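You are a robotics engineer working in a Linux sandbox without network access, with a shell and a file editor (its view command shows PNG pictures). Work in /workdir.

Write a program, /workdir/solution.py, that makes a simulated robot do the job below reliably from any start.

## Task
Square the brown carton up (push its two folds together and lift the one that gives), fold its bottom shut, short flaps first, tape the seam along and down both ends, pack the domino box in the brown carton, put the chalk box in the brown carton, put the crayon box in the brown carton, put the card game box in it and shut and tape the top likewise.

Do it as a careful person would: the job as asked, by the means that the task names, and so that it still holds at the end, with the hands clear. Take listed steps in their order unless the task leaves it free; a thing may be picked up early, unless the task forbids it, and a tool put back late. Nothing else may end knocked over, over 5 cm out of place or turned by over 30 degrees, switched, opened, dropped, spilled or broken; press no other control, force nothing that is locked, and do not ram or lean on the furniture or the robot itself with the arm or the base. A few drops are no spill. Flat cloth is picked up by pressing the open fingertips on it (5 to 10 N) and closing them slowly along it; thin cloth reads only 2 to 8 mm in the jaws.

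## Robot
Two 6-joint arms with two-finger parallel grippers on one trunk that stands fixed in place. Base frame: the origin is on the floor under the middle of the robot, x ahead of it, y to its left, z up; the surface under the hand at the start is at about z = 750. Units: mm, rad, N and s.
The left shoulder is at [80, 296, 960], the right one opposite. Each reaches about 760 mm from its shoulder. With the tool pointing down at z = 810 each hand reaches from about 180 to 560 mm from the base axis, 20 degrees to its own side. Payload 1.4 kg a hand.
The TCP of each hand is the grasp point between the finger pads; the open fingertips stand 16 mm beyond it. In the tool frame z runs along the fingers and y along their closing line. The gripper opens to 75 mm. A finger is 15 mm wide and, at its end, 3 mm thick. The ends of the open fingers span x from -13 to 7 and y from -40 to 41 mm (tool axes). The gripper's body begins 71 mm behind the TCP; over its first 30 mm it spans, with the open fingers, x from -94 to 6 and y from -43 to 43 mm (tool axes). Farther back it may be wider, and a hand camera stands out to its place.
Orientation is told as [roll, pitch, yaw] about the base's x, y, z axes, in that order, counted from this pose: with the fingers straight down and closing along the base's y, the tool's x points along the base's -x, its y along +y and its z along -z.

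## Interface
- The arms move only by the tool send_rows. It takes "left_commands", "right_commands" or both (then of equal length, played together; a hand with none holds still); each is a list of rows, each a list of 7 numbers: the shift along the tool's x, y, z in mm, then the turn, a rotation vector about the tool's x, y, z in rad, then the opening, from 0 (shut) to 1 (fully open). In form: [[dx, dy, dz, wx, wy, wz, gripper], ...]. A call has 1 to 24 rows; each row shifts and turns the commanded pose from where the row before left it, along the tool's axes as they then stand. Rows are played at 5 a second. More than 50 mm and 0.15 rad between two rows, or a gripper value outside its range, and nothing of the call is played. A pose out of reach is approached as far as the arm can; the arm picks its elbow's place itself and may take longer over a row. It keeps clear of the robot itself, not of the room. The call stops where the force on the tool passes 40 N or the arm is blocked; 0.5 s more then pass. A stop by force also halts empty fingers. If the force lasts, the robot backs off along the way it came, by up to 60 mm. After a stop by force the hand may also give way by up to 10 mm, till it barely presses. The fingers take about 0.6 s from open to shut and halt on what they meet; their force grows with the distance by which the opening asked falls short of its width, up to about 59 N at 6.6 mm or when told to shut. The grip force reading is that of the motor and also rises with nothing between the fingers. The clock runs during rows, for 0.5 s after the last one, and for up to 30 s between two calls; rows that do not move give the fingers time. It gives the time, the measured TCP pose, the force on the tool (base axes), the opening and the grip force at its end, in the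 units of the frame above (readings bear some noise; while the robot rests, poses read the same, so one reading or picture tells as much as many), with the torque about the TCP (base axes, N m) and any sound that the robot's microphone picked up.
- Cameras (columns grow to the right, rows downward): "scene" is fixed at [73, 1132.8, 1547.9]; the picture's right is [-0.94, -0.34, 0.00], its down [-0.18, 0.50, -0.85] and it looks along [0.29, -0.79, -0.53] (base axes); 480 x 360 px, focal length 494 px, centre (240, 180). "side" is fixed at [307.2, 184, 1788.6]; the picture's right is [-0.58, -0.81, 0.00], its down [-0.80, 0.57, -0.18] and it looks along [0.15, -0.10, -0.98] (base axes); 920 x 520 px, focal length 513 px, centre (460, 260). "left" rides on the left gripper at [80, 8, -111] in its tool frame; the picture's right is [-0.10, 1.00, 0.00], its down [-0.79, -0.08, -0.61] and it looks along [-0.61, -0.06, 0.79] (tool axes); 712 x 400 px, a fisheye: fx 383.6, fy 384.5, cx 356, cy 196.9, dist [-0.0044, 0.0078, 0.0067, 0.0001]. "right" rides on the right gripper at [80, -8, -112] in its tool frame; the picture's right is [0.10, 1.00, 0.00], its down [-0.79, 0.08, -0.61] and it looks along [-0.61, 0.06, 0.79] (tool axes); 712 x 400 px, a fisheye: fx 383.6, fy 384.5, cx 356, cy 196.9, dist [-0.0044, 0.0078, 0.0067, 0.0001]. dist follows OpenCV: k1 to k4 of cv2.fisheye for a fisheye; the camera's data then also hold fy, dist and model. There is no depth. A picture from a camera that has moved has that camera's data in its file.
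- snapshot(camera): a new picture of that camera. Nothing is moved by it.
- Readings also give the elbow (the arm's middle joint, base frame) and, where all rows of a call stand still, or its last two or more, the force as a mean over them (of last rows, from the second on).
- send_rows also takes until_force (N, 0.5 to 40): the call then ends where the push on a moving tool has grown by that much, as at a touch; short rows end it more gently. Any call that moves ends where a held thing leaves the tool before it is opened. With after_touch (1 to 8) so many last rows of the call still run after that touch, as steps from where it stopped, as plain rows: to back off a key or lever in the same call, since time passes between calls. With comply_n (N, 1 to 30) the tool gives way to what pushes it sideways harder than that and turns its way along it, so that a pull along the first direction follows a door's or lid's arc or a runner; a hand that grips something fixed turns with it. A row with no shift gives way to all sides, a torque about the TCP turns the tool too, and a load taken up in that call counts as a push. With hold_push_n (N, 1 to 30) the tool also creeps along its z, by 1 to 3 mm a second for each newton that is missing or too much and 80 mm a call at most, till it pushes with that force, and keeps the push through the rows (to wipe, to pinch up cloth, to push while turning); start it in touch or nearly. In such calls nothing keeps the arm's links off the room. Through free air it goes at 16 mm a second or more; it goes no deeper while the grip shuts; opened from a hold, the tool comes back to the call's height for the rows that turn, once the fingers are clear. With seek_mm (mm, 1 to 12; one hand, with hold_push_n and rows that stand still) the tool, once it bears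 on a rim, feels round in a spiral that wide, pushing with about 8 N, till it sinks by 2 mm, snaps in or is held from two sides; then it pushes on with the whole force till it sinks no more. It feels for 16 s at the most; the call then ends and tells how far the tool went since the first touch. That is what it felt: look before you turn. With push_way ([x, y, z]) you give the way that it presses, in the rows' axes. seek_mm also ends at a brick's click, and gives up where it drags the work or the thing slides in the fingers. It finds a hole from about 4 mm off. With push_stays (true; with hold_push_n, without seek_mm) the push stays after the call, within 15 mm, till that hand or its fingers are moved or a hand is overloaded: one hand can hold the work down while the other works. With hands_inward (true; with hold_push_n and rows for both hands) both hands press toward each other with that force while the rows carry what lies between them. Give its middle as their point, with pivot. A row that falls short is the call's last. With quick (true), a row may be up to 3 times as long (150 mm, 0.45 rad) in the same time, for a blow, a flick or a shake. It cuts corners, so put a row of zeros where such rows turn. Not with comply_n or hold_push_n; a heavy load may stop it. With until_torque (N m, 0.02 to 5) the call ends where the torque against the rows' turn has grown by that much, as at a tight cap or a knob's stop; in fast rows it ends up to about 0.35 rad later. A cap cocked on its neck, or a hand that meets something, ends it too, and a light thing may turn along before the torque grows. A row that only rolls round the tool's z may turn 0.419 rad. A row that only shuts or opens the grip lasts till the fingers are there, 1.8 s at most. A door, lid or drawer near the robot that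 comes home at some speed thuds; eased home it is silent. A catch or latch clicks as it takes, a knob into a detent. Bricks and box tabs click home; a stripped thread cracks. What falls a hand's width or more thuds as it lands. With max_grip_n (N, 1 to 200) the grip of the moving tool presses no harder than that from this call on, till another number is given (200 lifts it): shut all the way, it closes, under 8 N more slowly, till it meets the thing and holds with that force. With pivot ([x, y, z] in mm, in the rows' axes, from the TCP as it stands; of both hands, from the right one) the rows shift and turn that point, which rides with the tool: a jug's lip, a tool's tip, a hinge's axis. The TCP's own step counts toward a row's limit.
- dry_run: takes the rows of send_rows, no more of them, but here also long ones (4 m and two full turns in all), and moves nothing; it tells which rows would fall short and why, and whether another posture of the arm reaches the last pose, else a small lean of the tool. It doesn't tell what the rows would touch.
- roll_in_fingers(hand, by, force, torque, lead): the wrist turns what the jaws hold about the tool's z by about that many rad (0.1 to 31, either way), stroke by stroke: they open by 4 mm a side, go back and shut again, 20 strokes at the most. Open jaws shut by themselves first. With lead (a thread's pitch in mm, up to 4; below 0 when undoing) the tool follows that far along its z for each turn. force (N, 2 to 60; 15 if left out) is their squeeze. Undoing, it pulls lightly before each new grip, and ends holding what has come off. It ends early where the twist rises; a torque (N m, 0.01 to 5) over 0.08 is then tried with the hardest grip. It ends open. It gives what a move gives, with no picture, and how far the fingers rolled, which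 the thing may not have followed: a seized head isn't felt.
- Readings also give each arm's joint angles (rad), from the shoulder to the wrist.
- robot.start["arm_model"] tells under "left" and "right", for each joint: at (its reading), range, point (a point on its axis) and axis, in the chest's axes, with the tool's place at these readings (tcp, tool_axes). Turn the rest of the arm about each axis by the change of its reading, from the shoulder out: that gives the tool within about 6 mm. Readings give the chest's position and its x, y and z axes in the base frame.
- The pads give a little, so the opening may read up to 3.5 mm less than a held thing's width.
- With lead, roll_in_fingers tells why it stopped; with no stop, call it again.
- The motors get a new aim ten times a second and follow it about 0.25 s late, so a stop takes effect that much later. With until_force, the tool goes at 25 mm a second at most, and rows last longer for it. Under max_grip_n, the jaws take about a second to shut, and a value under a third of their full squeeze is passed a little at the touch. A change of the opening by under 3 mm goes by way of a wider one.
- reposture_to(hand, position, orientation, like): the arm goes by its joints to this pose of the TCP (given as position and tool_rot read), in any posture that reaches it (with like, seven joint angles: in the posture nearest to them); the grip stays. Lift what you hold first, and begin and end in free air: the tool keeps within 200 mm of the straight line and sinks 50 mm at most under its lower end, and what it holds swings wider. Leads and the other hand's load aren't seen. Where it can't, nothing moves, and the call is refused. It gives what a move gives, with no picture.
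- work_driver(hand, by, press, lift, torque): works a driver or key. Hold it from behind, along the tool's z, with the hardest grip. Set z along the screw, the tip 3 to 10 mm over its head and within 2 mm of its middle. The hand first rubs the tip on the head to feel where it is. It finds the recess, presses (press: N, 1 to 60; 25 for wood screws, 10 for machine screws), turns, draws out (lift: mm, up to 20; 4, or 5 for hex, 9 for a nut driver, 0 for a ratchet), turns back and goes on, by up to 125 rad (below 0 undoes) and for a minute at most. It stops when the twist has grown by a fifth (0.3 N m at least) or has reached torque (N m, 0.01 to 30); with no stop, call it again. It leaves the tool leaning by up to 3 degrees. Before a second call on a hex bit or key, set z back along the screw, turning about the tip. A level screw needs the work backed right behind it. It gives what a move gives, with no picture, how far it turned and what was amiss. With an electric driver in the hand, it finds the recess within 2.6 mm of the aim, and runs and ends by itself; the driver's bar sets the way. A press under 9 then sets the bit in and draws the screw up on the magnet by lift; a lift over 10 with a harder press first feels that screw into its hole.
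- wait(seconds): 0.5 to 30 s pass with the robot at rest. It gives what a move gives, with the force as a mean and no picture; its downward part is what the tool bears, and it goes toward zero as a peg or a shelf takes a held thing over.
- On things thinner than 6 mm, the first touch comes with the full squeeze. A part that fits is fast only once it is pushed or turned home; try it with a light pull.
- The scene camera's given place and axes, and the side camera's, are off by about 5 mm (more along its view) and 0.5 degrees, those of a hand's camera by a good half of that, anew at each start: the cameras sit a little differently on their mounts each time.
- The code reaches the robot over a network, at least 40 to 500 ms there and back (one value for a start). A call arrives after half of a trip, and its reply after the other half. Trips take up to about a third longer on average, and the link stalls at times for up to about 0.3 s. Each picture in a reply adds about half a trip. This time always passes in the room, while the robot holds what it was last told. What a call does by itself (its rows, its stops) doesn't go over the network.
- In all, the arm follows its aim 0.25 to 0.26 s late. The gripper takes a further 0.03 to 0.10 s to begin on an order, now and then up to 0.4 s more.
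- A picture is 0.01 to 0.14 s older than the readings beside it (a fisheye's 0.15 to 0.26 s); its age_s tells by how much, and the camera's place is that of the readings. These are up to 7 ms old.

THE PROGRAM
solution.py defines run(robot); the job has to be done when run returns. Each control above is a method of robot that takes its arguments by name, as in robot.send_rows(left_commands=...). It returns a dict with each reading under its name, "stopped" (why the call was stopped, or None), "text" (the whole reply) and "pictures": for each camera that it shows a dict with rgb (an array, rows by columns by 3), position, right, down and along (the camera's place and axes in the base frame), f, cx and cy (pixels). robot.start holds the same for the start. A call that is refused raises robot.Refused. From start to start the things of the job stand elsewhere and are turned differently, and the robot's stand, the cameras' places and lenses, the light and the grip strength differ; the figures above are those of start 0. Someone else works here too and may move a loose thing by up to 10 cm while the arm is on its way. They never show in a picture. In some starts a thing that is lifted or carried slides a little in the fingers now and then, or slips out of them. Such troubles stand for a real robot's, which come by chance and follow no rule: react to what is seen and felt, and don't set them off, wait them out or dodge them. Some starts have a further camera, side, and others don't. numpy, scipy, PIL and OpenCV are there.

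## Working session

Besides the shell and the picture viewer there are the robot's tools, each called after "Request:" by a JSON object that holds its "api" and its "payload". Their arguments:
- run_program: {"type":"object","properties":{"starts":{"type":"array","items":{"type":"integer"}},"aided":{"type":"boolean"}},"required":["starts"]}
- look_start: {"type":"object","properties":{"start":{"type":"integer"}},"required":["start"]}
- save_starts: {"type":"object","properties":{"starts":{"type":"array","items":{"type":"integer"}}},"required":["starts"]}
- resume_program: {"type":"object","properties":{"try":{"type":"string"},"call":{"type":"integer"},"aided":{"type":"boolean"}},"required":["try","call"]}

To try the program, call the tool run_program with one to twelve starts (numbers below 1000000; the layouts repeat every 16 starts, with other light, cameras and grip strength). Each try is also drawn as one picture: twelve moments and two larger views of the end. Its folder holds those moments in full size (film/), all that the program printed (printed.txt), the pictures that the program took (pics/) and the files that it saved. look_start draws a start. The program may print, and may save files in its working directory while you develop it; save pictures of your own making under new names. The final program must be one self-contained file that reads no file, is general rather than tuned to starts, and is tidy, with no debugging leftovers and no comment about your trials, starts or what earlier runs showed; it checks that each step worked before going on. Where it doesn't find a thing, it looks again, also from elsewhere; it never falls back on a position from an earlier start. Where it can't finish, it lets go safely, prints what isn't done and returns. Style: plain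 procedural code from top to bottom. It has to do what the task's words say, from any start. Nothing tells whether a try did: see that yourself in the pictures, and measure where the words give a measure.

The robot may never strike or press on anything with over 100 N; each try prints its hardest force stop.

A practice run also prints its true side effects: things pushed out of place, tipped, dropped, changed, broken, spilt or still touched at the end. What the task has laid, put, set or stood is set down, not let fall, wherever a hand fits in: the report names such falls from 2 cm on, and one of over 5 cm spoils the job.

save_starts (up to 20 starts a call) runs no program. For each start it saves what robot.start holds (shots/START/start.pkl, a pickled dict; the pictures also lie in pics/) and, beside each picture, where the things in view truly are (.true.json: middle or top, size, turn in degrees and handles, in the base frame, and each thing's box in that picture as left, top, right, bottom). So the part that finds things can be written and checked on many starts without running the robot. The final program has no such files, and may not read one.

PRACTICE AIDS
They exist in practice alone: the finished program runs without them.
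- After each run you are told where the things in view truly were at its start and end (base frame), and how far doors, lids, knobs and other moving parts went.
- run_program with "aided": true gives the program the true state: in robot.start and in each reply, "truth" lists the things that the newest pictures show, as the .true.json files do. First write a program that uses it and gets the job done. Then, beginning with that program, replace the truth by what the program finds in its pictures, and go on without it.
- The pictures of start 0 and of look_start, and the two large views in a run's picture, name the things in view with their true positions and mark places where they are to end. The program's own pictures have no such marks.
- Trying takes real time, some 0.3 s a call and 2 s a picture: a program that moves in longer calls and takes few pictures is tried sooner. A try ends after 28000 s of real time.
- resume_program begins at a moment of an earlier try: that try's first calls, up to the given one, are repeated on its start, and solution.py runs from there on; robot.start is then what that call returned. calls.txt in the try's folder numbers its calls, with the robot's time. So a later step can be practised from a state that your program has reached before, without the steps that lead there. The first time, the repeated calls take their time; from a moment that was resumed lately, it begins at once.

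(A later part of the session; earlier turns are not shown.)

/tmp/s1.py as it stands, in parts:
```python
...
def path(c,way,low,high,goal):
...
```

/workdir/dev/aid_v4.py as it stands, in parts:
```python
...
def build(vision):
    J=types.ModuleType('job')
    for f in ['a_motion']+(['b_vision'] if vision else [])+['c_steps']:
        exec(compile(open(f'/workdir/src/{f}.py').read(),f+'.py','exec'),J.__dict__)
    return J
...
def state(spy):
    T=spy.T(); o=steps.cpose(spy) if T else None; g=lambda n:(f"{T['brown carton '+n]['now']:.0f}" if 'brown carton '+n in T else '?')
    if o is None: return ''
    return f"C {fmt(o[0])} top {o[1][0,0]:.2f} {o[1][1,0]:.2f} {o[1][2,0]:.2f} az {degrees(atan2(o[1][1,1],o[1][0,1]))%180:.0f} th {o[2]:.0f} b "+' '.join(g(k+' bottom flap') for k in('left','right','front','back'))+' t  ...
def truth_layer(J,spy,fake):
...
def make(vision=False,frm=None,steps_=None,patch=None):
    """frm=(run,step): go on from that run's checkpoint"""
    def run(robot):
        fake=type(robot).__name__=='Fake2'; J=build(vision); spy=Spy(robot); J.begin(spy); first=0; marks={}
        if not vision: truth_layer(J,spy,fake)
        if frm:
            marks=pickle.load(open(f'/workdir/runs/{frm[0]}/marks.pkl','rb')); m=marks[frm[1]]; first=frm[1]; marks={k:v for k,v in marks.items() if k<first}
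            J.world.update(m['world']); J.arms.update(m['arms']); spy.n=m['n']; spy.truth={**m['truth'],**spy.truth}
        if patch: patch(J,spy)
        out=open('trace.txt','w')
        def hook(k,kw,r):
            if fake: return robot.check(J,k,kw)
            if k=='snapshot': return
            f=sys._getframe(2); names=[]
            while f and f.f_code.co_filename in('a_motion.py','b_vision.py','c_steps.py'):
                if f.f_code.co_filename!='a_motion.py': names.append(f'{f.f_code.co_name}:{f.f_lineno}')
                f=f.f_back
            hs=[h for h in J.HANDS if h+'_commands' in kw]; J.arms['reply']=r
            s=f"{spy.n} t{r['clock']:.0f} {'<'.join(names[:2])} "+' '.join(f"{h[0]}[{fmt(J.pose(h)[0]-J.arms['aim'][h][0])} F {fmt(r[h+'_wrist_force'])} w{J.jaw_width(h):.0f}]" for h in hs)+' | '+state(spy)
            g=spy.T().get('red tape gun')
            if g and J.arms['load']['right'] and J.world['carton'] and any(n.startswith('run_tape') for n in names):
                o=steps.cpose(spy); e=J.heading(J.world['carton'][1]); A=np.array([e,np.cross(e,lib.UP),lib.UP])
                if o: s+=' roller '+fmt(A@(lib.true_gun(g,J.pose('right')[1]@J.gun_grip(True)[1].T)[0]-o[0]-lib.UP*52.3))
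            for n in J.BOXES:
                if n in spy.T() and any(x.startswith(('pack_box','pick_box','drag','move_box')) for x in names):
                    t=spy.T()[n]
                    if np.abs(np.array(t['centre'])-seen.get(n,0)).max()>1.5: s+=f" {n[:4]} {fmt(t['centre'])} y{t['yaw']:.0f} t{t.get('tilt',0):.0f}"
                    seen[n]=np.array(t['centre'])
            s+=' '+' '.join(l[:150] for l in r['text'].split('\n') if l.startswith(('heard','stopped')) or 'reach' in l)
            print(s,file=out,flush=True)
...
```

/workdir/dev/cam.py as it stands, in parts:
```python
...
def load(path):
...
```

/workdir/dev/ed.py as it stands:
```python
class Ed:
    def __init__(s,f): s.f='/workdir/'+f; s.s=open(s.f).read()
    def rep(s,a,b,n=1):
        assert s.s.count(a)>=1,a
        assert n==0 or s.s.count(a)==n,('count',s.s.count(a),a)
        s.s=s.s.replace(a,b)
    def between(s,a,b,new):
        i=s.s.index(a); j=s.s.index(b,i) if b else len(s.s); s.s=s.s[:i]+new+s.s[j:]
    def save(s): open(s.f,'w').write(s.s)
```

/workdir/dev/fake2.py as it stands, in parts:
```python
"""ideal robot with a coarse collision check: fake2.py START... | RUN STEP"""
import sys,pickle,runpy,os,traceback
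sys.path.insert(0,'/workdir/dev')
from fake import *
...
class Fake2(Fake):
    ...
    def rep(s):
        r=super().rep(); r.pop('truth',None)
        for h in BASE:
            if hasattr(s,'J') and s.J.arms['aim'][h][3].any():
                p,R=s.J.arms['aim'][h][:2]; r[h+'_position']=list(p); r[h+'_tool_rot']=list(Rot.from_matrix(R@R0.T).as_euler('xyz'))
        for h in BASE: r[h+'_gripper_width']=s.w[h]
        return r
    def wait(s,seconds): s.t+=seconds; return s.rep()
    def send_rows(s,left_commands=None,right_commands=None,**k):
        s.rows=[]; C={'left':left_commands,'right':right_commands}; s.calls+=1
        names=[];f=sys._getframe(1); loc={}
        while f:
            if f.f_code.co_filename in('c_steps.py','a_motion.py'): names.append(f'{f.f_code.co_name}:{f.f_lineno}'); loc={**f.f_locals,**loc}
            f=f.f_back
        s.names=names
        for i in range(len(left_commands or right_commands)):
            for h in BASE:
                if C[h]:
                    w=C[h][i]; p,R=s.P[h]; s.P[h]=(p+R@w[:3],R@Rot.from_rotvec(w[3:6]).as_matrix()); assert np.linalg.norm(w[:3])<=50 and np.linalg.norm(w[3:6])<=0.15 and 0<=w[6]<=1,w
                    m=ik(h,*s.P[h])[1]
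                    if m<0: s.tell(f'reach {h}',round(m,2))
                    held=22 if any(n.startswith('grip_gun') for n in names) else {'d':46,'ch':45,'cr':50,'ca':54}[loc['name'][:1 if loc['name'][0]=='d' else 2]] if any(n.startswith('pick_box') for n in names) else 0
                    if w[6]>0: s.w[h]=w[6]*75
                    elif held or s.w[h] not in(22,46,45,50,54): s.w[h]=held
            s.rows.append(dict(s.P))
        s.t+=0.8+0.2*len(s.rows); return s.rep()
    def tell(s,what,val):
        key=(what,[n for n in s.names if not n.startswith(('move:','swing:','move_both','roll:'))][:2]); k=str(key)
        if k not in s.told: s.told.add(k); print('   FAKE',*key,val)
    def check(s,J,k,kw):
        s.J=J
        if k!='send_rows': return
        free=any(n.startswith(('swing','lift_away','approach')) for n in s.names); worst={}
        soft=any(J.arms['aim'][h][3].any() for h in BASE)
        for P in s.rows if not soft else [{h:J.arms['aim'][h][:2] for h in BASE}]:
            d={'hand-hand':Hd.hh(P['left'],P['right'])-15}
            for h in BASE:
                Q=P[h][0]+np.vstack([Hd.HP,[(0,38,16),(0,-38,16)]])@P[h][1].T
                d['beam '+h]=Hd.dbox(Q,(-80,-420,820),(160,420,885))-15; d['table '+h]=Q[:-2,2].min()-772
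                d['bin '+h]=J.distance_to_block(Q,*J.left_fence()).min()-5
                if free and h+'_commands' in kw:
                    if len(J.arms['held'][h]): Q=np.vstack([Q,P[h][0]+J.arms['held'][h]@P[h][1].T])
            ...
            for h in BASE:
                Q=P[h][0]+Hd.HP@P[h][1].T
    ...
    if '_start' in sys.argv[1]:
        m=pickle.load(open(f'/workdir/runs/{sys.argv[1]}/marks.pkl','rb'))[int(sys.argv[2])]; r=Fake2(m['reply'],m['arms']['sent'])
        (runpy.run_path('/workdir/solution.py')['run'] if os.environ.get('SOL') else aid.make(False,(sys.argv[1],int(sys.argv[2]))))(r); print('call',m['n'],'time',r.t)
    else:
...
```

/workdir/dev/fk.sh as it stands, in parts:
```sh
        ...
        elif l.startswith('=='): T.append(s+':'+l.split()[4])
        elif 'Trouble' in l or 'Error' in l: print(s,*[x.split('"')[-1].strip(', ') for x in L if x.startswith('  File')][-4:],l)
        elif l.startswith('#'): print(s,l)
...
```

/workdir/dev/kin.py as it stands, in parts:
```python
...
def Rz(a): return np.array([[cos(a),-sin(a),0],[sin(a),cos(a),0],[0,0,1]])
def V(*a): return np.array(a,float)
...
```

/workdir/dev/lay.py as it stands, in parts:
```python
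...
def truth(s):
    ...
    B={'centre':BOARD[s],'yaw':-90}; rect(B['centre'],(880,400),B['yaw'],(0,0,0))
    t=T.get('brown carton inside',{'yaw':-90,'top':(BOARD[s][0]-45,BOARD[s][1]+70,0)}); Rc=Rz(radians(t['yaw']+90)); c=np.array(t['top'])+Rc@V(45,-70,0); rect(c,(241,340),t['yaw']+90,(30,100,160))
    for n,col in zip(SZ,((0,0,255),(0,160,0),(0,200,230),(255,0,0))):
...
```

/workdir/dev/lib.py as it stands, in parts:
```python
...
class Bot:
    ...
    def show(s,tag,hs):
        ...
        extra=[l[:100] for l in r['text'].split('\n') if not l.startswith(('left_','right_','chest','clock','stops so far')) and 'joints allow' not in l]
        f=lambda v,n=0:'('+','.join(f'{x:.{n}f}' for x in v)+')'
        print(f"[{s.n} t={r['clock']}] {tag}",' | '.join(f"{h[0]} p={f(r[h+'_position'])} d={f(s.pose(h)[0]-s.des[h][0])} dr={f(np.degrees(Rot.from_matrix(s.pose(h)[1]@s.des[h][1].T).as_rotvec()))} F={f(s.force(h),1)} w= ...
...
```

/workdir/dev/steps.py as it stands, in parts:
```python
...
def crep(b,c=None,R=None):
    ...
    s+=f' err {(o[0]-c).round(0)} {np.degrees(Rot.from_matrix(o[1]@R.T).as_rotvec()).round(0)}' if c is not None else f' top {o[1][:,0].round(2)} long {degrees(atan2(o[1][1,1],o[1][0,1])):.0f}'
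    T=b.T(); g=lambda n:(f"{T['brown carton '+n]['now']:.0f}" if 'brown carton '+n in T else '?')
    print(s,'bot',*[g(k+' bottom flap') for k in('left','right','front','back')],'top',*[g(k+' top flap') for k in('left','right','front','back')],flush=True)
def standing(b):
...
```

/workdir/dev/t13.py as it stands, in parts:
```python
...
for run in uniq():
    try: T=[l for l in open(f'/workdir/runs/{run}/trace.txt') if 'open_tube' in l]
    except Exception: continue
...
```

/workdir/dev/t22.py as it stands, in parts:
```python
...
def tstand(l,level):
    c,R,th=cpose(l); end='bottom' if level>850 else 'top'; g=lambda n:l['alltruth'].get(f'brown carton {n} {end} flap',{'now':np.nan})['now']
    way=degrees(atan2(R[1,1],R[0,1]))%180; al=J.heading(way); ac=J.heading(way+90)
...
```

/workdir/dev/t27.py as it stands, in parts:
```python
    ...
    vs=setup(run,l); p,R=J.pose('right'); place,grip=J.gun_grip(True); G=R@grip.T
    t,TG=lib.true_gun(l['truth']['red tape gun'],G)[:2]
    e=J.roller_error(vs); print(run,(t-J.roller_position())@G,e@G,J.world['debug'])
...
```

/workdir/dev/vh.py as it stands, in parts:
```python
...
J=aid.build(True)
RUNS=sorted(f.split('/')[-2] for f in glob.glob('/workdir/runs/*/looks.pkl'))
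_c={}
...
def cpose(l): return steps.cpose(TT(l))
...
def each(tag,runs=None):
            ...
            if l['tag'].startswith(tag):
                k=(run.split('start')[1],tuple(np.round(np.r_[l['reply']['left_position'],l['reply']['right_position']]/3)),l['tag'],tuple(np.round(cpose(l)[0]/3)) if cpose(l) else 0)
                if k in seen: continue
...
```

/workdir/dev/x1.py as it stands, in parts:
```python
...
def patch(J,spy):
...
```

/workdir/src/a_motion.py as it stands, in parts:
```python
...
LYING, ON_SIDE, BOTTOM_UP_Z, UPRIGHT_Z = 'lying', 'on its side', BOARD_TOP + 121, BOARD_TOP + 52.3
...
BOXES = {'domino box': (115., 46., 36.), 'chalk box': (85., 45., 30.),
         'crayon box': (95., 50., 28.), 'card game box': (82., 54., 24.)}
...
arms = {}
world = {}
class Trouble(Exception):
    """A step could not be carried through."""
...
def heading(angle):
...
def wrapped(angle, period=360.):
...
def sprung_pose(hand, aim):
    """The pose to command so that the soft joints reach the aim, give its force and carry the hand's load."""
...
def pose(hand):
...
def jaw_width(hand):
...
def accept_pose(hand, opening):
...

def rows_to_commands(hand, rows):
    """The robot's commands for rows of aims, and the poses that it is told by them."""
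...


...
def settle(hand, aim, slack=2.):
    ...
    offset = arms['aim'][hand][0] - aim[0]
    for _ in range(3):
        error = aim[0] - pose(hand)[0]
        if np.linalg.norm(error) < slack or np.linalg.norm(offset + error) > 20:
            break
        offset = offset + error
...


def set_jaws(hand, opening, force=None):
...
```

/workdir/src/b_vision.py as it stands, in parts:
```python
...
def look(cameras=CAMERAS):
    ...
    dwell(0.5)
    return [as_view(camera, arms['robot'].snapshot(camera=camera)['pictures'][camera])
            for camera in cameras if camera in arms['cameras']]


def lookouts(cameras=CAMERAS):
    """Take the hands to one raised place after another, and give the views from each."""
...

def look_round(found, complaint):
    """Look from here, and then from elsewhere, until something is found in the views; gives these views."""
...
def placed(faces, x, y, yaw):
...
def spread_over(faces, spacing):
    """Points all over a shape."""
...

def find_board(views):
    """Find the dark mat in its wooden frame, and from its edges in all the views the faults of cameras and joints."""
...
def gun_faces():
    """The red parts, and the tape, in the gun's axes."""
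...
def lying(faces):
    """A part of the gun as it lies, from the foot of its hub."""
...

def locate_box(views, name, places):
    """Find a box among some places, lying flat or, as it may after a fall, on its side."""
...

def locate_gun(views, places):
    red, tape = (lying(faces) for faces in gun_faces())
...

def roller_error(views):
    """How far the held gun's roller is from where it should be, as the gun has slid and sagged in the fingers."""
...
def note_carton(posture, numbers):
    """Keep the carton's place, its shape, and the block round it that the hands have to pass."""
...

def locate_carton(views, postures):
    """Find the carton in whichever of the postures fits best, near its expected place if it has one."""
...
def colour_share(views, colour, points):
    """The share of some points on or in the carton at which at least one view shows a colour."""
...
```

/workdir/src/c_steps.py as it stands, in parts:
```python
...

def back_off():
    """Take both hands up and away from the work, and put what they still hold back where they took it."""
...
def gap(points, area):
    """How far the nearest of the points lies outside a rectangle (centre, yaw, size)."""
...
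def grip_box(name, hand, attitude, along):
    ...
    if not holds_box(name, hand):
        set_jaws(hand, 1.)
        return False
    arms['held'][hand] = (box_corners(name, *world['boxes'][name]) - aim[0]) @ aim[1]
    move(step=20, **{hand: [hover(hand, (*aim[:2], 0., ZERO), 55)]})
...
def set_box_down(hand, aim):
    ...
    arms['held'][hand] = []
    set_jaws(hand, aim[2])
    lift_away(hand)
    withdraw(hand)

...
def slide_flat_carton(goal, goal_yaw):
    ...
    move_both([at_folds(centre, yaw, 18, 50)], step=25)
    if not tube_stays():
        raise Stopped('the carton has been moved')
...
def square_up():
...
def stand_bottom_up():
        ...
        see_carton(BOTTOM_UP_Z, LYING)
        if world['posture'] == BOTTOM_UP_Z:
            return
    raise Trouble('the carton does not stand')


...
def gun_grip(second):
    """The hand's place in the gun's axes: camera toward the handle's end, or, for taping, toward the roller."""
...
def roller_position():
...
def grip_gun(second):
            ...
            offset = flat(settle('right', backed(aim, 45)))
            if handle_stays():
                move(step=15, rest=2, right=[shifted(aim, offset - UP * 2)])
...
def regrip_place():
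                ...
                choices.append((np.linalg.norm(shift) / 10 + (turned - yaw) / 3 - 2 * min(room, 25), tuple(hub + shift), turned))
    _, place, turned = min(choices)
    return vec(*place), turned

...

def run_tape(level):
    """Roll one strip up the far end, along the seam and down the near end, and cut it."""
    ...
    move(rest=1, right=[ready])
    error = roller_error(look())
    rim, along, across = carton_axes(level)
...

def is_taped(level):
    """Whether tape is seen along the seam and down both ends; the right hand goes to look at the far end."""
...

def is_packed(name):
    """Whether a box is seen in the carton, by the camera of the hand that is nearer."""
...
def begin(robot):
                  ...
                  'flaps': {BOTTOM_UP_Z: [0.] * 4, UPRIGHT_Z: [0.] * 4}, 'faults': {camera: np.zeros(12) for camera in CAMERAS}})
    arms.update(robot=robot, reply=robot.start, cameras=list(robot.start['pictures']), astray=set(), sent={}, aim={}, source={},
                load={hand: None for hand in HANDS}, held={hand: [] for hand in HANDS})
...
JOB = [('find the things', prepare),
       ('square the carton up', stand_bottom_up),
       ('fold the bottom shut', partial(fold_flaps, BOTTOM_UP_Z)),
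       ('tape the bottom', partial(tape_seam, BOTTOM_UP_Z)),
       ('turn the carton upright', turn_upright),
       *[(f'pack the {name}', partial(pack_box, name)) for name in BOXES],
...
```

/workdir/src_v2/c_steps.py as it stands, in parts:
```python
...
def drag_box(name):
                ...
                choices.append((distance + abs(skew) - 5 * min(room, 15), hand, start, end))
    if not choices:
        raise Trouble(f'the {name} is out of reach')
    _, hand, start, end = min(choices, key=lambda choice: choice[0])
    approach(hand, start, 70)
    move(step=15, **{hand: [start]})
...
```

```bash
cd /workdir; cat > /tmp/e3.py <<'P'
import sys; sys.path.insert(0,'/workdir/dev')
from ed import Ed
e=Ed('src/c_steps.py')
e.rep("""    for _ in range(3):
        square_up()
        centre, yaw, angle = world['tube']
""","""    for _ in range(3):
        centre, yaw, angle = world['tube']
""")
e.rep("""        if world['posture'] == BOTTOM_UP_Z:
            return
    raise Trouble('the carton does not stand')""","""        if world['posture'] == BOTTOM_UP_Z:
            return
        square_up()
    raise Trouble('the carton does not stand')""")
e.rep("""       ('square the carton up', stand_bottom_up),
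""","""       ('square the carton up', square_up),
       ('stand it bottom up', stand_bottom_up),
""")
e.rep("""        set_jaws(hand, 1.)
        return False
    arms['held']""","""        set_jaws(hand, aim[2])
        return False
    arms['held']""")
e.rep("""    _, place, turned = min(choices)
""","""    if not choices:
        raise Trouble('there is no place to turn the tape gun')
    _, place, turned = min(choices)
""")
e.save()
e=Ed('src/b_vision.py')
e.rep("def roller_error(views):",'''def handle_stays():
    """Whether the gun's handle is still seen under the hand."""
    hub, yaw = world['gun']
    share = colour_share(look(('right', 'scene', 'side')), 'red', placed(lying(spread_over(gun_faces()[0][[-2]], 8)), *hub[:2], yaw))
    world['debug'] = share
    return share > 0.5


def roller_error(views):''')
e.save()
P
python /tmp/e3.py
cat > dev/aid.py <<'P'
"""dev wrapper: builds the job from src/, adds logging, checkpoints, and checks vision against the truth"""
import sys,pickle,os,types,time,copy
sys.path.insert(0,'/workdir/dev')
import numpy as np, cv2, lib, steps
from kin import *
cv2.setNumThreads(1)
np.set_printoptions(precision=1,suppress=True,linewidth=200)
FILES=('a_motion.py','b_vision.py','c_steps.py')
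def build(vision=True):
    J=types.ModuleType('job')
    for f in FILES: exec(compile(open(f'/workdir/src/{f}').read(),f,'exec'),J.__dict__)
    return J
class Spy:
    def __init__(s,r,n=0): s.r=r; s.start=r.start; s.n=n; s.last=r.start; s.truth={}; s.pics=[]; s.cur={}; s.fresh={}; s.shots={}; s.note(r.start)
    def note(s,r):
        if 'left_position' in r: s.last=r
        for t in r.get('truth') or []: s.truth[t['name']]=s.fresh[t['name']]=t
        s.cur={t['name']:t for t in r.get('truth') or []} or s.cur
    def T(s): return s.cur
    @property
    def Refused(s): return getattr(s.r,'Refused',KeyError)
    def __getattr__(s,k):
        def f(**kw):
            try: r=getattr(s.r,k)(**kw)
            finally: s.n+=1
            s.note(r)
            if k=='snapshot': s.shots[kw['camera']]={**{a:b for a,b in r['pictures'][kw['camera']].items() if a!='rgb'},'call':s.n}
            s.hook(k,kw,r)
            return r
        return f
class TT:
    def __init__(s,t): s.t=t
    def T(s): return s.t
def fmt(v,n=0): return ' '.join(f'{x:.{n}f}' for x in v)
def state(spy):
    T=spy.T(); o=steps.cpose(spy) if T else None; g=lambda n:(f"{T['brown carton '+n]['now']:.0f}" if 'brown carton '+n in T else '?')
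    if o is None: return ''
    return f"C {fmt(o[0])} top {o[1][0,0]:.2f} {o[1][1,0]:.2f} {o[1][2,0]:.2f} az {degrees(atan2(o[1][1,1],o[1][0,1]))%180:.0f} th {o[2]:.0f} b "+' '.join(g(k+' bottom flap') for k in('left','right','front','back'))+' t '+' '.join(g(k+' top flap') for k in('left','right','front','back'))
def callers(depth=1):
    f=sys._getframe(depth); names=[]
    while f:
        if f.f_code.co_filename in FILES[1:] and not f.f_code.co_name.startswith(('<','attempt','look_round')): names.append(f'{f.f_code.co_name}:{f.f_lineno}')
        f=f.f_back
    return names
def true_gun(J,T):
    g=T['red tape gun']; return J.flat(np.array(g['centre'])+Rz(radians(g['yaw']))@V(31,7.5,0)),g['yaw']
def true_carton(J,T,allT):
    """posture and numbers"""
    o=steps.cpose(TT(T)) or steps.cpose(TT(allT)); c,R,th=o
    g=lambda n,end:allT.get(f'brown carton {n} {end} flap',{'now':0})['now']
    a=degrees(atan2(R[1,1],R[0,1]))%180
    if abs(R[2,0])>0.7:
        end='bottom' if R[2,0]<0 else 'top'
        return (J.BOTTOM_UP_Z if R[2,0]<0 else J.UPRIGHT_Z),[*c[:2],a,th,g('front',end),g('left',end),g('back',end),g('right',end)]
    if max(g('front','bottom'),g('back','bottom'))>60: return J.ON_SIDE,[*c[:2],a]
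    return J.LYING,[*(c-R@V(0,-70*cos(radians(th)),70*sin(radians(th))))[:2],a-90,th]
def fake_layer(J,spy):
    W=J.world
    def survey():
        for _ in zip(range(4),J.lookouts()): pass
        import lay; k=int(os.environ['LAY'])%16; W['board']=V(*lay.BOARD[k],0),0.
        T={**lay.truth(k+16),**lay.truth(k)}; T.setdefault('red tape gun',{'centre':[lay.BOARD[k][0]+9,lay.BOARD[k][1]-360,788],'yaw':0})
        for n in J.BOXES: W['boxes'][n]=J.flat(T[n]['centre']),T[n]['yaw']
        W['gun']=true_gun(J,T); t=T['brown carton inside']; y=t['yaw']+90; J.note_carton(J.LYING,[*(np.array(t['top'])+Rz(radians(y))@V(45,0,0))[:2],y,0.])
        rng=np.random.default_rng(int(os.environ['LAY']))
        for h in J.HANDS: W['faults'][h]=J.HAND_FAULTS*rng.normal(size=12)*float(os.environ.get('OFF',0)); J.accept_pose(h,1.)
    def see_carton(p,*others):
        if p==J.LYING: J.note_carton(p,[*W['tube'][0][:2],*W['tube'][1:]])
        else: J.note_carton(p,[*W['carton'][0][:2],W['carton'][1]]+([] if p==J.ON_SIDE else [89,*W['flaps'][p]]))
        return []
    put=J.set_box_down
    def set_box_down(hand,aim):
        f=sys._getframe(1).f_locals; W['boxes'][f['name']]=f['centre'],f['yaw']; put(hand,aim)
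    yes=lambda *a:True
    J.__dict__.update(look=lambda *a:[],survey=survey,see_carton=see_carton,tube_stays=yes,see_box=yes,find_box=yes,see_gun=yes,find_gun=yes,handle_stays=yes,
                      roller_error=lambda v:J.ZERO,colour_share=lambda *a:1.,set_box_down=set_box_down)
def shadow_layer(J,spy,mend):
    W=J.world; O=dict(J.__dict__); out=open('vis.txt','w'); aided=bool(spy.truth)
    def say(what,bad,*t):
        d=W.pop('debug',None); d=str(d) if d is None or isinstance(d,(list,tuple)) else f'{d:.2f}'
        d=__import__('re').sub(r'np.float64|array| ','',__import__('re').sub(r'(\.\d\d)\d+',r'\1',d))
        print(len(spy.pics)-1,f'c{spy.n}','FAIL' if bad else 'ok',what,*t,d[:110],f'cpu{time.process_time()-clock[0]:.0f}',file=out,flush=True); clock[0]=time.process_time()
    clock=[time.process_time()]
    def look(*a):
        spy.fresh={}; spy.shots={}; views=O['look'](*a)
        spy.pics.append(dict(tag='<'.join(n.split(':')[0] for n in callers()[:4]),n=spy.n,pics=spy.shots,truth=dict(spy.fresh),alltruth=dict(spy.truth),world=copy.deepcopy(W),
                             held=copy.deepcopy(J.arms['held']),reply={k:v for k,v in spy.last.items() if k not in('pictures','truth')}))
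        pickle.dump(spy.pics,open('looks.pkl','wb'))
        return views
    def find_board(views):
        ok=O['find_board'](views); say('board',not ok,*( [fmt(W['board'][0][:2],1),fmt([W['board'][1]],1)]+[fmt(W['faults'][h][6:],1)+' |' for h in J.HANDS] if ok else [])); return ok
    def locate_carton(views,postures):
        ok=O['locate_carton'](views,postures); p=W.get('posture')
        got=[] if not ok else [*W['tube'][0][:2],*W['tube'][1:]] if p==J.LYING else [*W['carton'][0][:2],W['carton'][1],*W['flaps'][p]]
        if not aided: say(f'carton {p}',not ok,fmt(got)); return ok
        tp,tn=true_carton(J,spy.fresh,spy.truth); e=[got[0]-tn[0],got[1]-tn[1],J.wrapped(got[2]-tn[2],180)] if ok else [0,0,0]
        bad=not ok or p!=tp or hypot(*e[:2])>13 or abs(e[2])>4
        if ok and p==tp==J.LYING: e.append(got[3]-tn[3]); bad|=abs(e[3])>6
        fl=''
        if ok and p==tp and len(tn)>4:
            fl=f'flaps {fmt(got[3:])} true {fmt(tn[4:])}'; bad|=max(abs(min(got[3+k::2])-min(tn[4+k::2])) for k in(0,1))>14
        say(f'carton {p}'+(f' true {tp}' if p!=tp else ''),bad,'e',fmt(e,1),fl)
        if bad and mend and tp in postures: J.note_carton(tp,tn); return True
        return ok
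    def locate_box(views,name,places):
        ok=O['locate_box'](views,name,places)
        if not aided or name not in spy.truth: say(name,not ok,*([fmt([*W['boxes'][name][0][:2],W['boxes'][name][1]]),W['sizes'][name]] if ok else [])); return ok
        t=spy.truth[name]; true=J.flat(t['centre']),t['yaw']; e=[*(W['boxes'][name][0]-true[0])[:2],J.wrapped(W['boxes'][name][1]-true[1],180)] if ok else [0,0,0]
        flat=t.get('tilt',0)<10; bad=not ok or hypot(*e[:2])>7 or abs(e[2])>7 or flat!=(W['sizes'][name]==J.BOXES[name])
        say(name+' '+callers()[0].split(':')[0],bad,'e',fmt(e,1),'' if flat else f"tilt {t['tilt']}")
        if bad and mend and flat: W['boxes'][name]=true; W['sizes'][name]=J.BOXES[name]; return True
        return ok
    def locate_gun(views,places):
        ok=O['locate_gun'](views,places)
        if not aided or 'red tape gun' not in spy.truth: say('gun',not ok,*([fmt([*W['gun'][0][:2],W['gun'][1]])] if ok else [])); return ok
        true=true_gun(J,spy.truth); e=[*(W['gun'][0]-true[0])[:2],J.wrapped(W['gun'][1]-true[1])] if ok else [0,0,0]; bad=not ok or hypot(*e[:2])>10 or abs(e[2])>5
        say('gun',bad,'e',fmt(e,1))
        if bad and mend: W['gun']=true; return True
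        return ok
    def roller_error(views):
        got=O['roller_error'](views); e=got*0
        if aided: e=got-(lib.true_gun(spy.truth['red tape gun'],J.pose('right')[1]@J.gun_grip(True)[1].T)[0]-J.roller_position())
        say('roller',np.linalg.norm(e)>9,fmt(got,1),'e',fmt(e,1)); return got
    def check(name,truth):
        def f(*a):
            got=O[name](*a); t=truth(*a) if aided else True; say(name,got!=t,got); return t if mend and aided else got
        return f
    def tube_true(): tn=true_carton(J,spy.fresh,spy.truth)[1]; return bool(np.linalg.norm(tn[:2]-W['tube'][0][:2])<15)
    def taped(level): return min(spy.truth[f"brown carton {n} {'bottom' if level==J.BOTTOM_UP_Z else 'top'} flap"]['now'] for n in('front','back'))>80
    def packed(name): return bool(J.gap(J.flat(np.array(spy.truth[name]['centre']))[None],(*W['carton'],(200,140)))<0)
    off=J.back_off
    def back_off():
        say('back_off',True,repr(sys.exc_info()[1])[:150],'<'.join(f'{f.name}:{f.lineno}' for f in __import__('traceback').extract_tb(sys.exc_info()[2])[::-1] if f.filename==FILES[2])[:80]); off()
    J.__dict__.update(look=look,find_board=find_board,locate_carton=locate_carton,locate_box=locate_box,locate_gun=locate_gun,roller_error=roller_error,back_off=back_off,
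        tube_stays=check('tube_stays',tube_true),handle_stays=check('handle_stays',lambda:bool(np.linalg.norm(true_gun(J,spy.truth)[0]-W['gun'][0])<12)),
        is_taped=check('is_taped',taped),is_packed=check('is_packed',packed))
def make(mend=True,frm=None,steps_=None,patch=None):
    """frm=(run,step): go on from that run's checkpoint"""
    def run(robot):
        fake=type(robot).__name__=='Fake2'; J=build(); spy=Spy(robot); J.begin(spy); first=0; marks={}
        fake_layer(J,spy) if fake else shadow_layer(J,spy,mend)
        if frm:
            marks=pickle.load(open(f'/workdir/runs/{frm[0]}/marks.pkl','rb')); m=marks[frm[1]]; first=frm[1]; marks={k:v for k,v in marks.items() if k<first}
            J.world.update(m['world']); J.arms.update(m['arms']); spy.n=m['n']; spy.truth={**m['truth'],**spy.truth}
        if patch: patch(J,spy)
        out=open('trace.txt','w')
        def hook(k,kw,r):
            if fake: return robot.check(J,k,kw)
            if k=='snapshot': return
            names=callers(); hs=[h for h in J.HANDS if h+'_commands' in kw or kw.get('hand')==h]; J.arms['reply']=r
            goal={**{h:J.arms['aim'][h] for h in hs},**{h:w[-1] for h,w in sys._getframe(2).f_locals.get('rows',{}).items()}}
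            s=f"{spy.n} t{r['clock']:.0f} {'REPOSTURE '*(k=='reposture_to')}{'<'.join(names[:2])} "+' '.join(f"{h[0]}[{fmt(J.pose(h)[0]-goal[h][0])} F {fmt(r[h+'_wrist_force'])} w{J.jaw_width(h):.0f}]" for h in hs)+' | '+state(spy)
            g=spy.T().get('red tape gun')
            if g and J.arms['load']['right'] and J.world['carton'] and any(n.startswith('run_tape') for n in names):
                o=steps.cpose(spy); e=J.heading(J.world['carton'][1]); A=np.array([e,np.cross(e,lib.UP),lib.UP])
                if o: s+=' roller '+fmt(A@(lib.true_gun(g,J.pose('right')[1]@J.gun_grip(True)[1].T)[0]-o[0]-lib.UP*52.3))
            for n in list(J.BOXES)+['red tape gun']*(not J.arms['load']['right']):
                if n in spy.T():
                    t=spy.T()[n]
                    if np.abs(np.array(t['centre'])-seen.get(n,0)).max()>1.5: s+=f" {n[:4]} {fmt(t['centre'])} y{t['yaw']:.0f} t{t.get('tilt',0):.0f}"
                    seen[n]=np.array(t['centre'])
            s+=' '+' '.join(l[:150] for l in r['text'].split('\n') if l.startswith(('heard','stopped')) or 'reach' in l)
            print(s,file=out,flush=True)
        seen={}; spy.hook=hook
        def marked(i,step):
            def f():
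                marks[i]=dict(n=spy.n,world=copy.deepcopy(J.world),arms={k:copy.deepcopy(v) for k,v in J.arms.items() if k not in('robot','reply')},truth=copy.deepcopy(spy.truth),reply={k:v for k,v in spy.last.items() if k!='pictures'})
                pickle.dump(marks,open('marks.pkl','wb')); print('STEP',i,'call',spy.n,'t',spy.last['clock'],file=out,flush=True)
                try: step()
                except J.Trouble:
                    if fake: print(''.join(__import__('traceback').format_exc().splitlines(True)[-7:]))
                    raise
            return f
        job=J.JOB+[('end',lambda:None)]
        J.JOB[:]=[(w,marked(i,step if i<(steps_ or 99) else lambda:None)) for i,(w,step) in enumerate(job) if first<=i<=(steps_ or 99)]
        J.begin=lambda r:None
        if fake:
            off=J.back_off
            def back_off(): print('# back_off',repr(sys.exc_info()[1]),[f'{f.name}:{f.lineno}' for f in __import__('traceback').extract_tb(sys.exc_info()[2]) if f.filename==FILES[2]][-2:]); off()
            J.back_off=back_off
        J.run(spy)
        if not fake: print('t',spy.last['clock'],'cpu',round(time.process_time()),'MB',__import__('resource').getrusage(0).ru_maxrss//1024,state(spy))
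    return run
P
sed -i "s/'swing','lift_away','approach'/'swing','lift_away','approach'/; s/aid.make(False,(sys/aid.make(True,(sys/; s/not n.startswith(('move:','swing:','move_both','roll:'))/not n.startswith(('play:','move:','swing:','move_both','roll:'))/" dev/fake2.py
sed -i "s/elif 'Trouble' in l or 'Error' in l/elif 'Trouble' in l or 'Error' in l or 'Gave up' in l/" dev/fk.sh
time dev/fk.sh 0 1 2 3 4 5 6 7 8 9 10 11 12 13 14 15 2>&1 | cut -c1-220
```

```text
0 # back_off Stopped('the folds are not between the hands') ['attempt:26', 'open_tube:373']
0 # back_off Stopped('the folds are not between the hands') ['attempt:26', 'open_tube:373']
0 # back_off Stopped('the folds are not between the hands') ['attempt:26', 'open_tube:373']
0 # back_off Stopped('the folds are not between the hands') ['attempt:26', 'open_tube:373']
0 # back_off Stopped('the folds are not between the hands') ['attempt:26', 'open_tube:373']
0 # back_off Stopped('the folds are not between the hands') ['attempt:26', 'open_tube:373']
0 line 169, in f line 448, in square_up job.Trouble: the carton does not stay square
0 line 169, in f line 448, in square_up # back_off Trouble('the carton does not stay square') ['run:969', 'square_up:448']
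0 line 169, in f line 448, in square_up Gave up (the carton does not stay square). Not done: square the carton up; stand it bottom up; fold the bottom shut; tape the bottom; turn the carton upright; pack the domino box; 
1 # back_off Stopped('the folds are not between the hands') ['attempt:26', 'open_tube:373']
1 # back_off Stopped('the folds are not between the hands') ['attempt:26', 'open_tube:373']
1 # back_off Stopped('the folds are not between the hands') ['attempt:26', 'open_tube:373']
1 # back_off Stopped('the folds are not between the hands') ['attempt:26', 'open_tube:373']
1 # back_off Stopped('the folds are not between the hands') ['attempt:26', 'open_tube:373']
1 # back_off Stopped('the folds are not between the hands') ['attempt:26', 'open_tube:373']
1 line 169, in f line 448, in square_up job.Trouble: the carton does not stay square
1 line 169, in f line 448, in square_up # back_off Trouble('the carton does not stay square') ['run:969', 'square_up:448']
1 line 169, in f line 448, in square_up Gave up (the carton does not stay square). Not done: square the carton up; stand it bottom up; fold the bottom shut; tape the bottom; turn the carton upright; pack the domino box; 
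2 # back_off Stopped('the folds are not between the hands') ['attempt:26', 'open_tube:373']
2 # back_off Stopped('the folds are not between the hands') ['attempt:26', 'open_tube:373']
2 # back_off Stopped('the folds are not between the hands') ['attempt:26', 'open_tube:373']
2 # back_off Stopped('the folds are not between the hands') ['attempt:26', 'open_tube:373']
2 # back_off Stopped('the folds are not between the hands') ['attempt:26', 'open_tube:373']
2 # back_off Stopped('the folds are not between the hands') ['attempt:26', 'open_tube:373']
2 line 169, in f line 448, in square_up job.Trouble: the carton does not stay square
2 line 169, in f line 448, in square_up # back_off Trouble('the carton does not stay square') ['run:969', 'square_up:448']
2 line 169, in f line 448, in square_up Gave up (the carton does not stay square). Not done: square the carton up; stand it bottom up; fold the bottom shut; tape the bottom; turn the carton upright; pack the domino box; 
3 # back_off Stopped('the folds are not between the hands') ['attempt:26', 'open_tube:373']
3 # back_off Stopped('the folds are not between the hands') ['attempt:26', 'open_tube:373']
3 # back_off Stopped('the folds are not between the hands') ['attempt:26', 'open_tube:373']
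3 # back_off Stopped('the folds are not between the hands') ['attempt:26', 'open_tube:373']
3 # back_off Stopped('the folds are not between the hands') ['attempt:26', 'open_tube:373']
3 # back_off Stopped('the folds are not between the hands') ['attempt:26', 'open_tube:373']
3 line 169, in f line 448, in square_up job.Trouble: the carton does not stay square
3 line 169, in f line 448, in square_up # back_off Trouble('the carton does not stay square') ['run:969', 'square_up:448']
3 line 169, in f line 448, in square_up Gave up (the carton does not stay square). Not done: square the carton up; stand it bottom up; fold the bottom shut; tape the bottom; turn the carton upright; pack the domino box; 
4 # back_off Stopped('the folds are not between the hands') ['attempt:26', 'open_tube:373']
4 # back_off Stopped('the folds are not between the hands') ['attempt:26', 'open_tube:373']
4 # back_off Stopped('the folds are not between the hands') ['attempt:26', 'open_tube:373']
4 # back_off Stopped('the folds are not between the hands') ['attempt:26', 'open_tube:373']
4 # back_off Stopped('the folds are not between the hands') ['attempt:26', 'open_tube:373']
4 # back_off Stopped('the folds are not between the hands') ['attempt:26', 'open_tube:373']
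4 line 169, in f line 448, in square_up job.Trouble: the carton does not stay square
4 line 169, in f line 448, in square_up # back_off Trouble('the carton does not stay square') ['run:969', 'square_up:448']
4 line 169, in f line 448, in square_up Gave up (the carton does not stay square). Not done: square the carton up; stand it bottom up; fold the bottom shut; tape the bottom; turn the carton upright; pack the domino box; 
5 # back_off Stopped('the folds are not between the hands') ['attempt:26', 'open_tube:373']
5 # back_off Stopped('the folds are not between the hands') ['attempt:26', 'open_tube:373']
5 # back_off Stopped('the folds are not between the hands') ['attempt:26', 'open_tube:373']
5 # back_off Stopped('the folds are not between the hands') ['attempt:26', 'open_tube:373']
5 # back_off Stopped('the folds are not between the hands') ['attempt:26', 'open_tube:373']
5 # back_off Stopped('the folds are not between the hands') ['attempt:26', 'open_tube:373']
5 line 169, in f line 448, in square_up job.Trouble: the carton does not stay square
5 line 169, in f line 448, in square_up # back_off Trouble('the carton does not stay square') ['run:969', 'square_up:448']
5 line 169, in f line 448, in square_up Gave up (the carton does not stay square). Not done: square the carton up; stand it bottom up; fold the bottom shut; tape the bottom; turn the carton upright; pack the domino box; 
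6 # back_off Stopped('the folds are not between the hands') ['attempt:26', 'open_tube:373']
6 # back_off Stopped('the folds are not between the hands') ['attempt:26', 'open_tube:373']
6 # back_off Stopped('the folds are not between the hands') ['attempt:26', 'open_tube:373']
6 # back_off Stopped('the folds are not between the hands') ['attempt:26', 'open_tube:373']
6 # back_off Stopped('the folds are not between the hands') ['attempt:26', 'open_tube:373']
6 # back_off Stopped('the folds are not between the hands') ['attempt:26', 'open_tube:373']
6 line 169, in f line 448, in square_up job.Trouble: the carton does not stay square
6 line 169, in f line 448, in square_up # back_off Trouble('the carton does not stay square') ['run:969', 'square_up:448']
6 line 169, in f line 448, in square_up Gave up (the carton does not stay square). Not done: square the carton up; stand it bottom up; fold the bottom shut; tape the bottom; turn the carton upright; pack the domino box; 
7 # back_off Stopped('the folds are not between the hands') ['attempt:26', 'open_tube:373']
7 # back_off Stopped('the folds are not between the hands') ['attempt:26', 'open_tube:373']
7 # back_off Stopped('the folds are not between the hands') ['attempt:26', 'open_tube:373']
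7 # back_off Stopped('the folds are not between the hands') ['attempt:26', 'open_tube:373']
7 # back_off Stopped('the folds are not between the hands') ['attempt:26', 'open_tube:373']
7 # back_off Stopped('the folds are not between the hands') ['attempt:26', 'open_tube:373']
7 line 169, in f line 448, in square_up job.Trouble: the carton does not stay square
7 line 169, in f line 448, in square_up # back_off Trouble('the carton does not stay square') ['run:969', 'square_up:448']
7 line 169, in f line 448, in square_up Gave up (the carton does not stay square). Not done: square the carton up; stand it bottom up; fold the bottom shut; tape the bottom; turn the carton upright; pack the domino box; 
8 # back_off Stopped('the folds are not between the hands') ['attempt:26', 'open_tube:373']
8 # back_off Stopped('the folds are not between the hands') ['attempt:26', 'open_tube:373']
8 # back_off Stopped('the folds are not between the hands') ['attempt:26', 'open_tube:373']
8 # back_off Stopped('the folds are not between the hands') ['attempt:26', 'open_tube:373']
8 # back_off Stopped('the folds are not between the hands') ['attempt:26', 'open_tube:373']
8 # back_off Stopped('the folds are not between the hands') ['attempt:26', 'open_tube:373']
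8 line 169, in f line 448, in square_up job.Trouble: the carton does not stay square
8 line 169, in f line 448, in square_up # back_off Trouble('the carton does not stay square') ['run:969', 'square_up:448']
8 line 169, in f line 448, in square_up Gave up (the carton does not stay square). Not done: square the carton up; stand it bottom up; fold the bottom shut; tape the bottom; turn the carton upright; pack the domino box; 
9 # back_off Stopped('the folds are not between the hands') ['attempt:26', 'open_tube:373']
9 # back_off Stopped('the folds are not between the hands') ['attempt:26', 'open_tube:373']
9 # back_off Stopped('the folds are not between the hands') ['attempt:26', 'open_tube:373']
9 # back_off Stopped('the folds are not between the hands') ['attempt:26', 'open_tube:373']
9 # back_off Stopped('the folds are not between the hands') ['attempt:26', 'open_tube:373']
9 # back_off Stopped('the folds are not between the hands') ['attempt:26', 'open_tube:373']
9 line 169, in f line 448, in square_up job.Trouble: the carton does not stay square
9 line 169, in f line 448, in square_up # back_off Trouble('the carton does not stay square') ['run:969', 'square_up:448']
9 line 169, in f line 448, in square_up Gave up (the carton does not stay square). Not done: square the carton up; stand it bottom up; fold the bottom shut; tape the bottom; turn the carton upright; pack the domino box; 
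10 # back_off Stopped('the folds are not between the hands') ['attempt:26', 'open_tube:373']
10 # back_off Stopped('the folds are not between the hands') ['attempt:26', 'open_tube:373']
10 # back_off Stopped('the folds are not between the hands') ['attempt:26', 'open_tube:373']
10 # back_off Stopped('the folds are not between the hands') ['attempt:26', 'open_tube:373']
10 # back_off Stopped('the folds are not between the hands') ['attempt:26', 'open_tube:373']
10 # back_off Stopped('the folds are not between the hands') ['attempt:26', 'open_tube:373']
10 line 169, in f line 448, in square_up job.Trouble: the carton does not stay square
10 line 169, in f line 448, in square_up # back_off Trouble('the carton does not stay square') ['run:969', 'square_up:448']
10 line 169, in f line 448, in square_up Gave up (the carton does not stay square). Not done: square the carton up; stand it bottom up; fold the bottom shut; tape the bottom; turn the carton upright; pack the domino box;
11 # back_off Stopped('the folds are not between the hands') ['attempt:26', 'open_tube:373']
11 # back_off Stopped('the folds are not between the hands') ['attempt:26', 'open_tube:373']
11 # back_off Stopped('the folds are not between the hands') ['attempt:26', 'open_tube:373']
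11 # back_off Stopped('the folds are not between the hands') ['attempt:26', 'open_tube:373']
11 # back_off Stopped('the folds are not between the hands') ['attempt:26', 'open_tube:373']
11 # back_off Stopped('the folds are not between the hands') ['attempt:26', 'open_tube:373']
11 line 169, in f line 448, in square_up job.Trouble: the carton does not stay square
11 line 169, in f line 448, in square_up # back_off Trouble('the carton does not stay square') ['run:969', 'square_up:448']
11 line 169, in f line 448, in square_up Gave up (the carton does not stay square). Not done: square the carton up; stand it bottom up; fold the bottom shut; tape the bottom; turn the carton upright; pack the domino box;
12 # back_off Stopped('the folds are not between the hands') ['attempt:26', 'open_tube:373']
12 # back_off Stopped('the folds are not between the hands') ['attempt:26', 'open_tube:373']
12 # back_off Stopped('the folds are not between the hands') ['attempt:26', 'open_tube:373']
12 # back_off Stopped('the folds are not between the hands') ['attempt:26', 'open_tube:373']
12 # back_off Stopped('the folds are not between the hands') ['attempt:26', 'open_tube:373']
12 # back_off Stopped('the folds are not between the hands') ['attempt:26', 'open_tube:373']
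12 line 169, in f line 448, in square_up job.Trouble: the carton does not stay square
12 line 169, in f line 448, in square_up # back_off Trouble('the carton does not stay square') ['run:969', 'square_up:448']
12 line 169, in f line 448, in square_up Gave up (the carton does not stay square). Not done: square the carton up; stand it bottom up; fold the bottom shut; tape the bottom; turn the carton upright; pack the domino box;
13 # back_off Stopped('the folds are not between the hands') ['attempt:26', 'open_tube:373']
13 # back_off Stopped('the folds are not between the hands') ['attempt:26', 'open_tube:373']
13 # back_off Stopped('the folds are not between the hands') ['attempt:26', 'open_tube:373']
13 # back_off Stopped('the folds are not between the hands') ['attempt:26', 'open_tube:373']
13 # back_off Stopped('the folds are not between the hands') ['attempt:26', 'open_tube:373']
13 # back_off Stopped('the folds are not between the hands') ['attempt:26', 'open_tube:373']
13 line 169, in f line 448, in square_up job.Trouble: the carton does not stay square
13 line 169, in f line 448, in square_up # back_off Trouble('the carton does not stay square') ['run:969', 'square_up:448']
13 line 169, in f line 448, in square_up Gave up (the carton does not stay square). Not done: square the carton up; stand it bottom up; fold the bottom shut; tape the bottom; turn the carton upright; pack the domino box;
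14 # back_off Stopped('the folds are not between the hands') ['attempt:26', 'open_tube:373']
14 # back_off Stopped('the folds are not between the hands') ['attempt:26', 'open_tube:373']
14 # back_off Stopped('the folds are not between the hands') ['attempt:26', 'open_tube:373']
14 # back_off Stopped('the folds are not between the hands') ['attempt:26', 'open_tube:373']
14 # back_off Stopped('the folds are not between the hands') ['attempt:26', 'open_tube:373']
14 # back_off Stopped('the folds are not between the hands') ['attempt:26', 'open_tube:373']
14 line 169, in f line 448, in square_up job.Trouble: the carton does not stay square
14 line 169, in f line 448, in square_up # back_off Trouble('the carton does not stay square') ['run:969', 'square_up:448']
14 line 169, in f line 448, in square_up Gave up (the carton does not stay square). Not done: square the carton up; stand it bottom up; fold the bottom shut; tape the bottom; turn the carton upright; pack the domino box;
15 # back_off Stopped('the folds are not between the hands') ['attempt:26', 'open_tube:373']
15 # back_off Stopped('the folds are not between the hands') ['attempt:26', 'open_tube:373']
15 # back_off Stopped('the folds are not between the hands') ['attempt:26', 'open_tube:373']
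15 # back_off Stopped('the folds are not between the hands') ['attempt:26', 'open_tube:373']
15 # back_off Stopped('the folds are not between the hands') ['attempt:26', 'open_tube:373']
15 # back_off Stopped('the folds are not between the hands') ['attempt:26', 'open_tube:373']
15 line 169, in f line 448, in square_up job.Trouble: the carton does not stay square
15 line 169, in f line 448, in square_up # back_off Trouble('the carton does not stay square') ['run:969', 'square_up:448']
15 line 169, in f line 448, in square_up Gave up (the carton does not stay square). Not done: square the carton up; stand it bottom up; fold the bottom shut; tape the bottom; turn the carton upright; pack the domino box;
table left [open_tube:369, attempt:26] 16x 0:-1
table left [open_tube:370, attempt:26] 16x 0:-1
domino box left [open_tube:369, attempt:26] 1:-3 6:-2
domino box left [open_tube:370, attempt:26] 1:-1 6:0
crayon box left [open_tube:369, attempt:26] 1:-5
crayon box left [open_tube:370, attempt:26] 1:-4
beam right [set_box_down:218, move_box_clear:254] 5:0 8:0 13:0 14:0
beam right [set_jaws:430, set_box_down:220] 5:0 8:0 13:0 14:0
0:243 1:155 2:216 3:218 4:202 5:197 6:240 7:173 8:174 9:179 10:216 11:173 12:193 13:195 14:193 15:173
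real	1m16.068s
user	2m19.840s
sys	0m6.542s
```

```bash
cd /workdir; cat > /tmp/e4.py <<'P'
import sys; sys.path.insert(0,'/workdir/dev')
from ed import Ed
e=Ed('dev/fake2.py')
e.rep("""            if hasattr(s,'J') and s.J.arms['aim'][h][3].any():
                p,R=s.J.arms['aim'][h][:2];""","""            if hasattr(s,'J') and s.aim(h)[3].any():
                p,R=s.bare(h);""")
e.rep("    def wait(s,","""    def aim(s,h): return s.goal.get(h,s.J.arms['aim'][h])
    def bare(s,h):
        l=s.J.arms['load'][h]; s.J.arms['load'][h]=None; P=s.J.sprung_pose(h,(*s.aim(h)[:3],np.zeros(3))); s.J.arms['load'][h]=l; return P
    goal={}
    def wait(s,""")
e.rep("        s.names=names\n","        s.names=names; s.goal={h:w[-1] for h,w in sys._getframe(2).f_locals['rows'].items()}\n")
e.rep("soft=any(J.arms['aim'][h][3].any() for h in BASE)","soft=any(s.aim(h)[3].any() for h in BASE)")
e.rep("[{h:J.arms['aim'][h][:2] for h in BASE}]","[{h:s.bare(h) for h in BASE}]")
e.rep("any(n.startswith('pick_box') for n in names)","any(n.startswith('grip_box') for n in names)")
e.save()
e=Ed('dev/fk.sh')
e.rep("""elif 'Trouble' in l or 'Error' in l or 'Gave up' in l: print(s,*[x.split('"')[-1].strip(', ') for x in L if x.startswith('  File')][-4:],l)
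        elif l.startswith('#'): print(s,l)""","""elif l.startswith('#'): W.setdefault(l[:140],[]).append(f'{s}:0')
        elif 'Error' in l: W.setdefault(str([x.split('"')[-1].strip(', ') for x in L if x.startswith('  File')][-3:])+l[:100],[]).append(f'{s}:0')""")
e.save()
P
python /tmp/e4.py; time dev/fk.sh 0 1 2 3 4 5 6 7 8 9 10 11 12 13 14 15 2>&1 | cut -c1-200 | head -40
```

```text
carton left [set_creases:413, attempt:26] 16x 0:-3
hand-hand [fold_short_flaps:583, attempt:26] 16x 0:-15
hand-hand [fold_long_flaps:621, attempt:26] 16x 0:-2
domino box left [open_tube:369, attempt:26] 1:-3 6:-2
beam right [set_box_down:218, move_box_clear:254] 5:0 8:0 13:0 14:0
beam right [set_jaws:430, set_box_down:220] 5:0 8:0 13:0 14:0
beam left [approach:119, drag_box:149] 15:-1
beam left [approach:120, drag_box:149] 15:-1
beam left [drag_box:150, pick_box:204] 15:-4
beam left [drag_box:151, pick_box:204] 15:-2
carton left [lift_away:124, drag_box:153] 15:-3
0:811 1:724 2:782 3:784 4:769 5:763 6:805 7:743 8:738 9:746 10:783 11:752 12:758 13:762 14:762 15:757
real	2m3.584s
user	3m56.321s
sys	0m6.464s
```

```bash
cd /workdir; OFF=1.2 dev/fk.sh 16 17 18 19 20 21 22 23 24 25 26 27 28 29 30 31 2>&1 | grep -v -E "^(table|carton|low|domino|crayon|chalk|card|gun)" | cut -c1-200 | head -40
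```

```text
hand-hand [fold_short_flaps:583, attempt:26] 15x 21:-19
bin left [tip_over:501, attempt:26] 17:-8
bin left [withdraw:444, tip_over:504] 17:-4
bin left [tip_over:491, attempt:26] 17:-2
hand-hand [fold_long_flaps:621, attempt:26] 10x 21:-7
# back_off Stopped('the right hand cannot reach') ['grip_box:174', 'approach:119'] 19:0
beam right [set_box_down:218, move_box_clear:254] 20:-5 21:-3 24:-6 29:-3
beam right [set_jaws:430, set_box_down:220] 20:-5 21:-3 24:-6 29:-3
hand-hand [fold_short_flaps:581, attempt:26] 6x 20:-6
beam right [grip_box:183, pick_box:207] 21:-1
beam right [set_jaws:430, grip_box:187] 21:-1
reach right [grip_box:192, pick_box:207] 22:-1.02
reach left [turn_for_taping:596, attempt:26] 27:-0.0 28:-0.06
reach right [turn_crosswise:528, attempt:26] 28:-0.02
beam left [drag_box:150, pick_box:204] 31:-9
beam left [drag_box:151, pick_box:204] 31:-9
16:811 17:730 18:788 19:767 20:772 21:769 22:811 23:746 24:740 25:753 26:786 27:755 28:759 29:767 30:766 31:759
```

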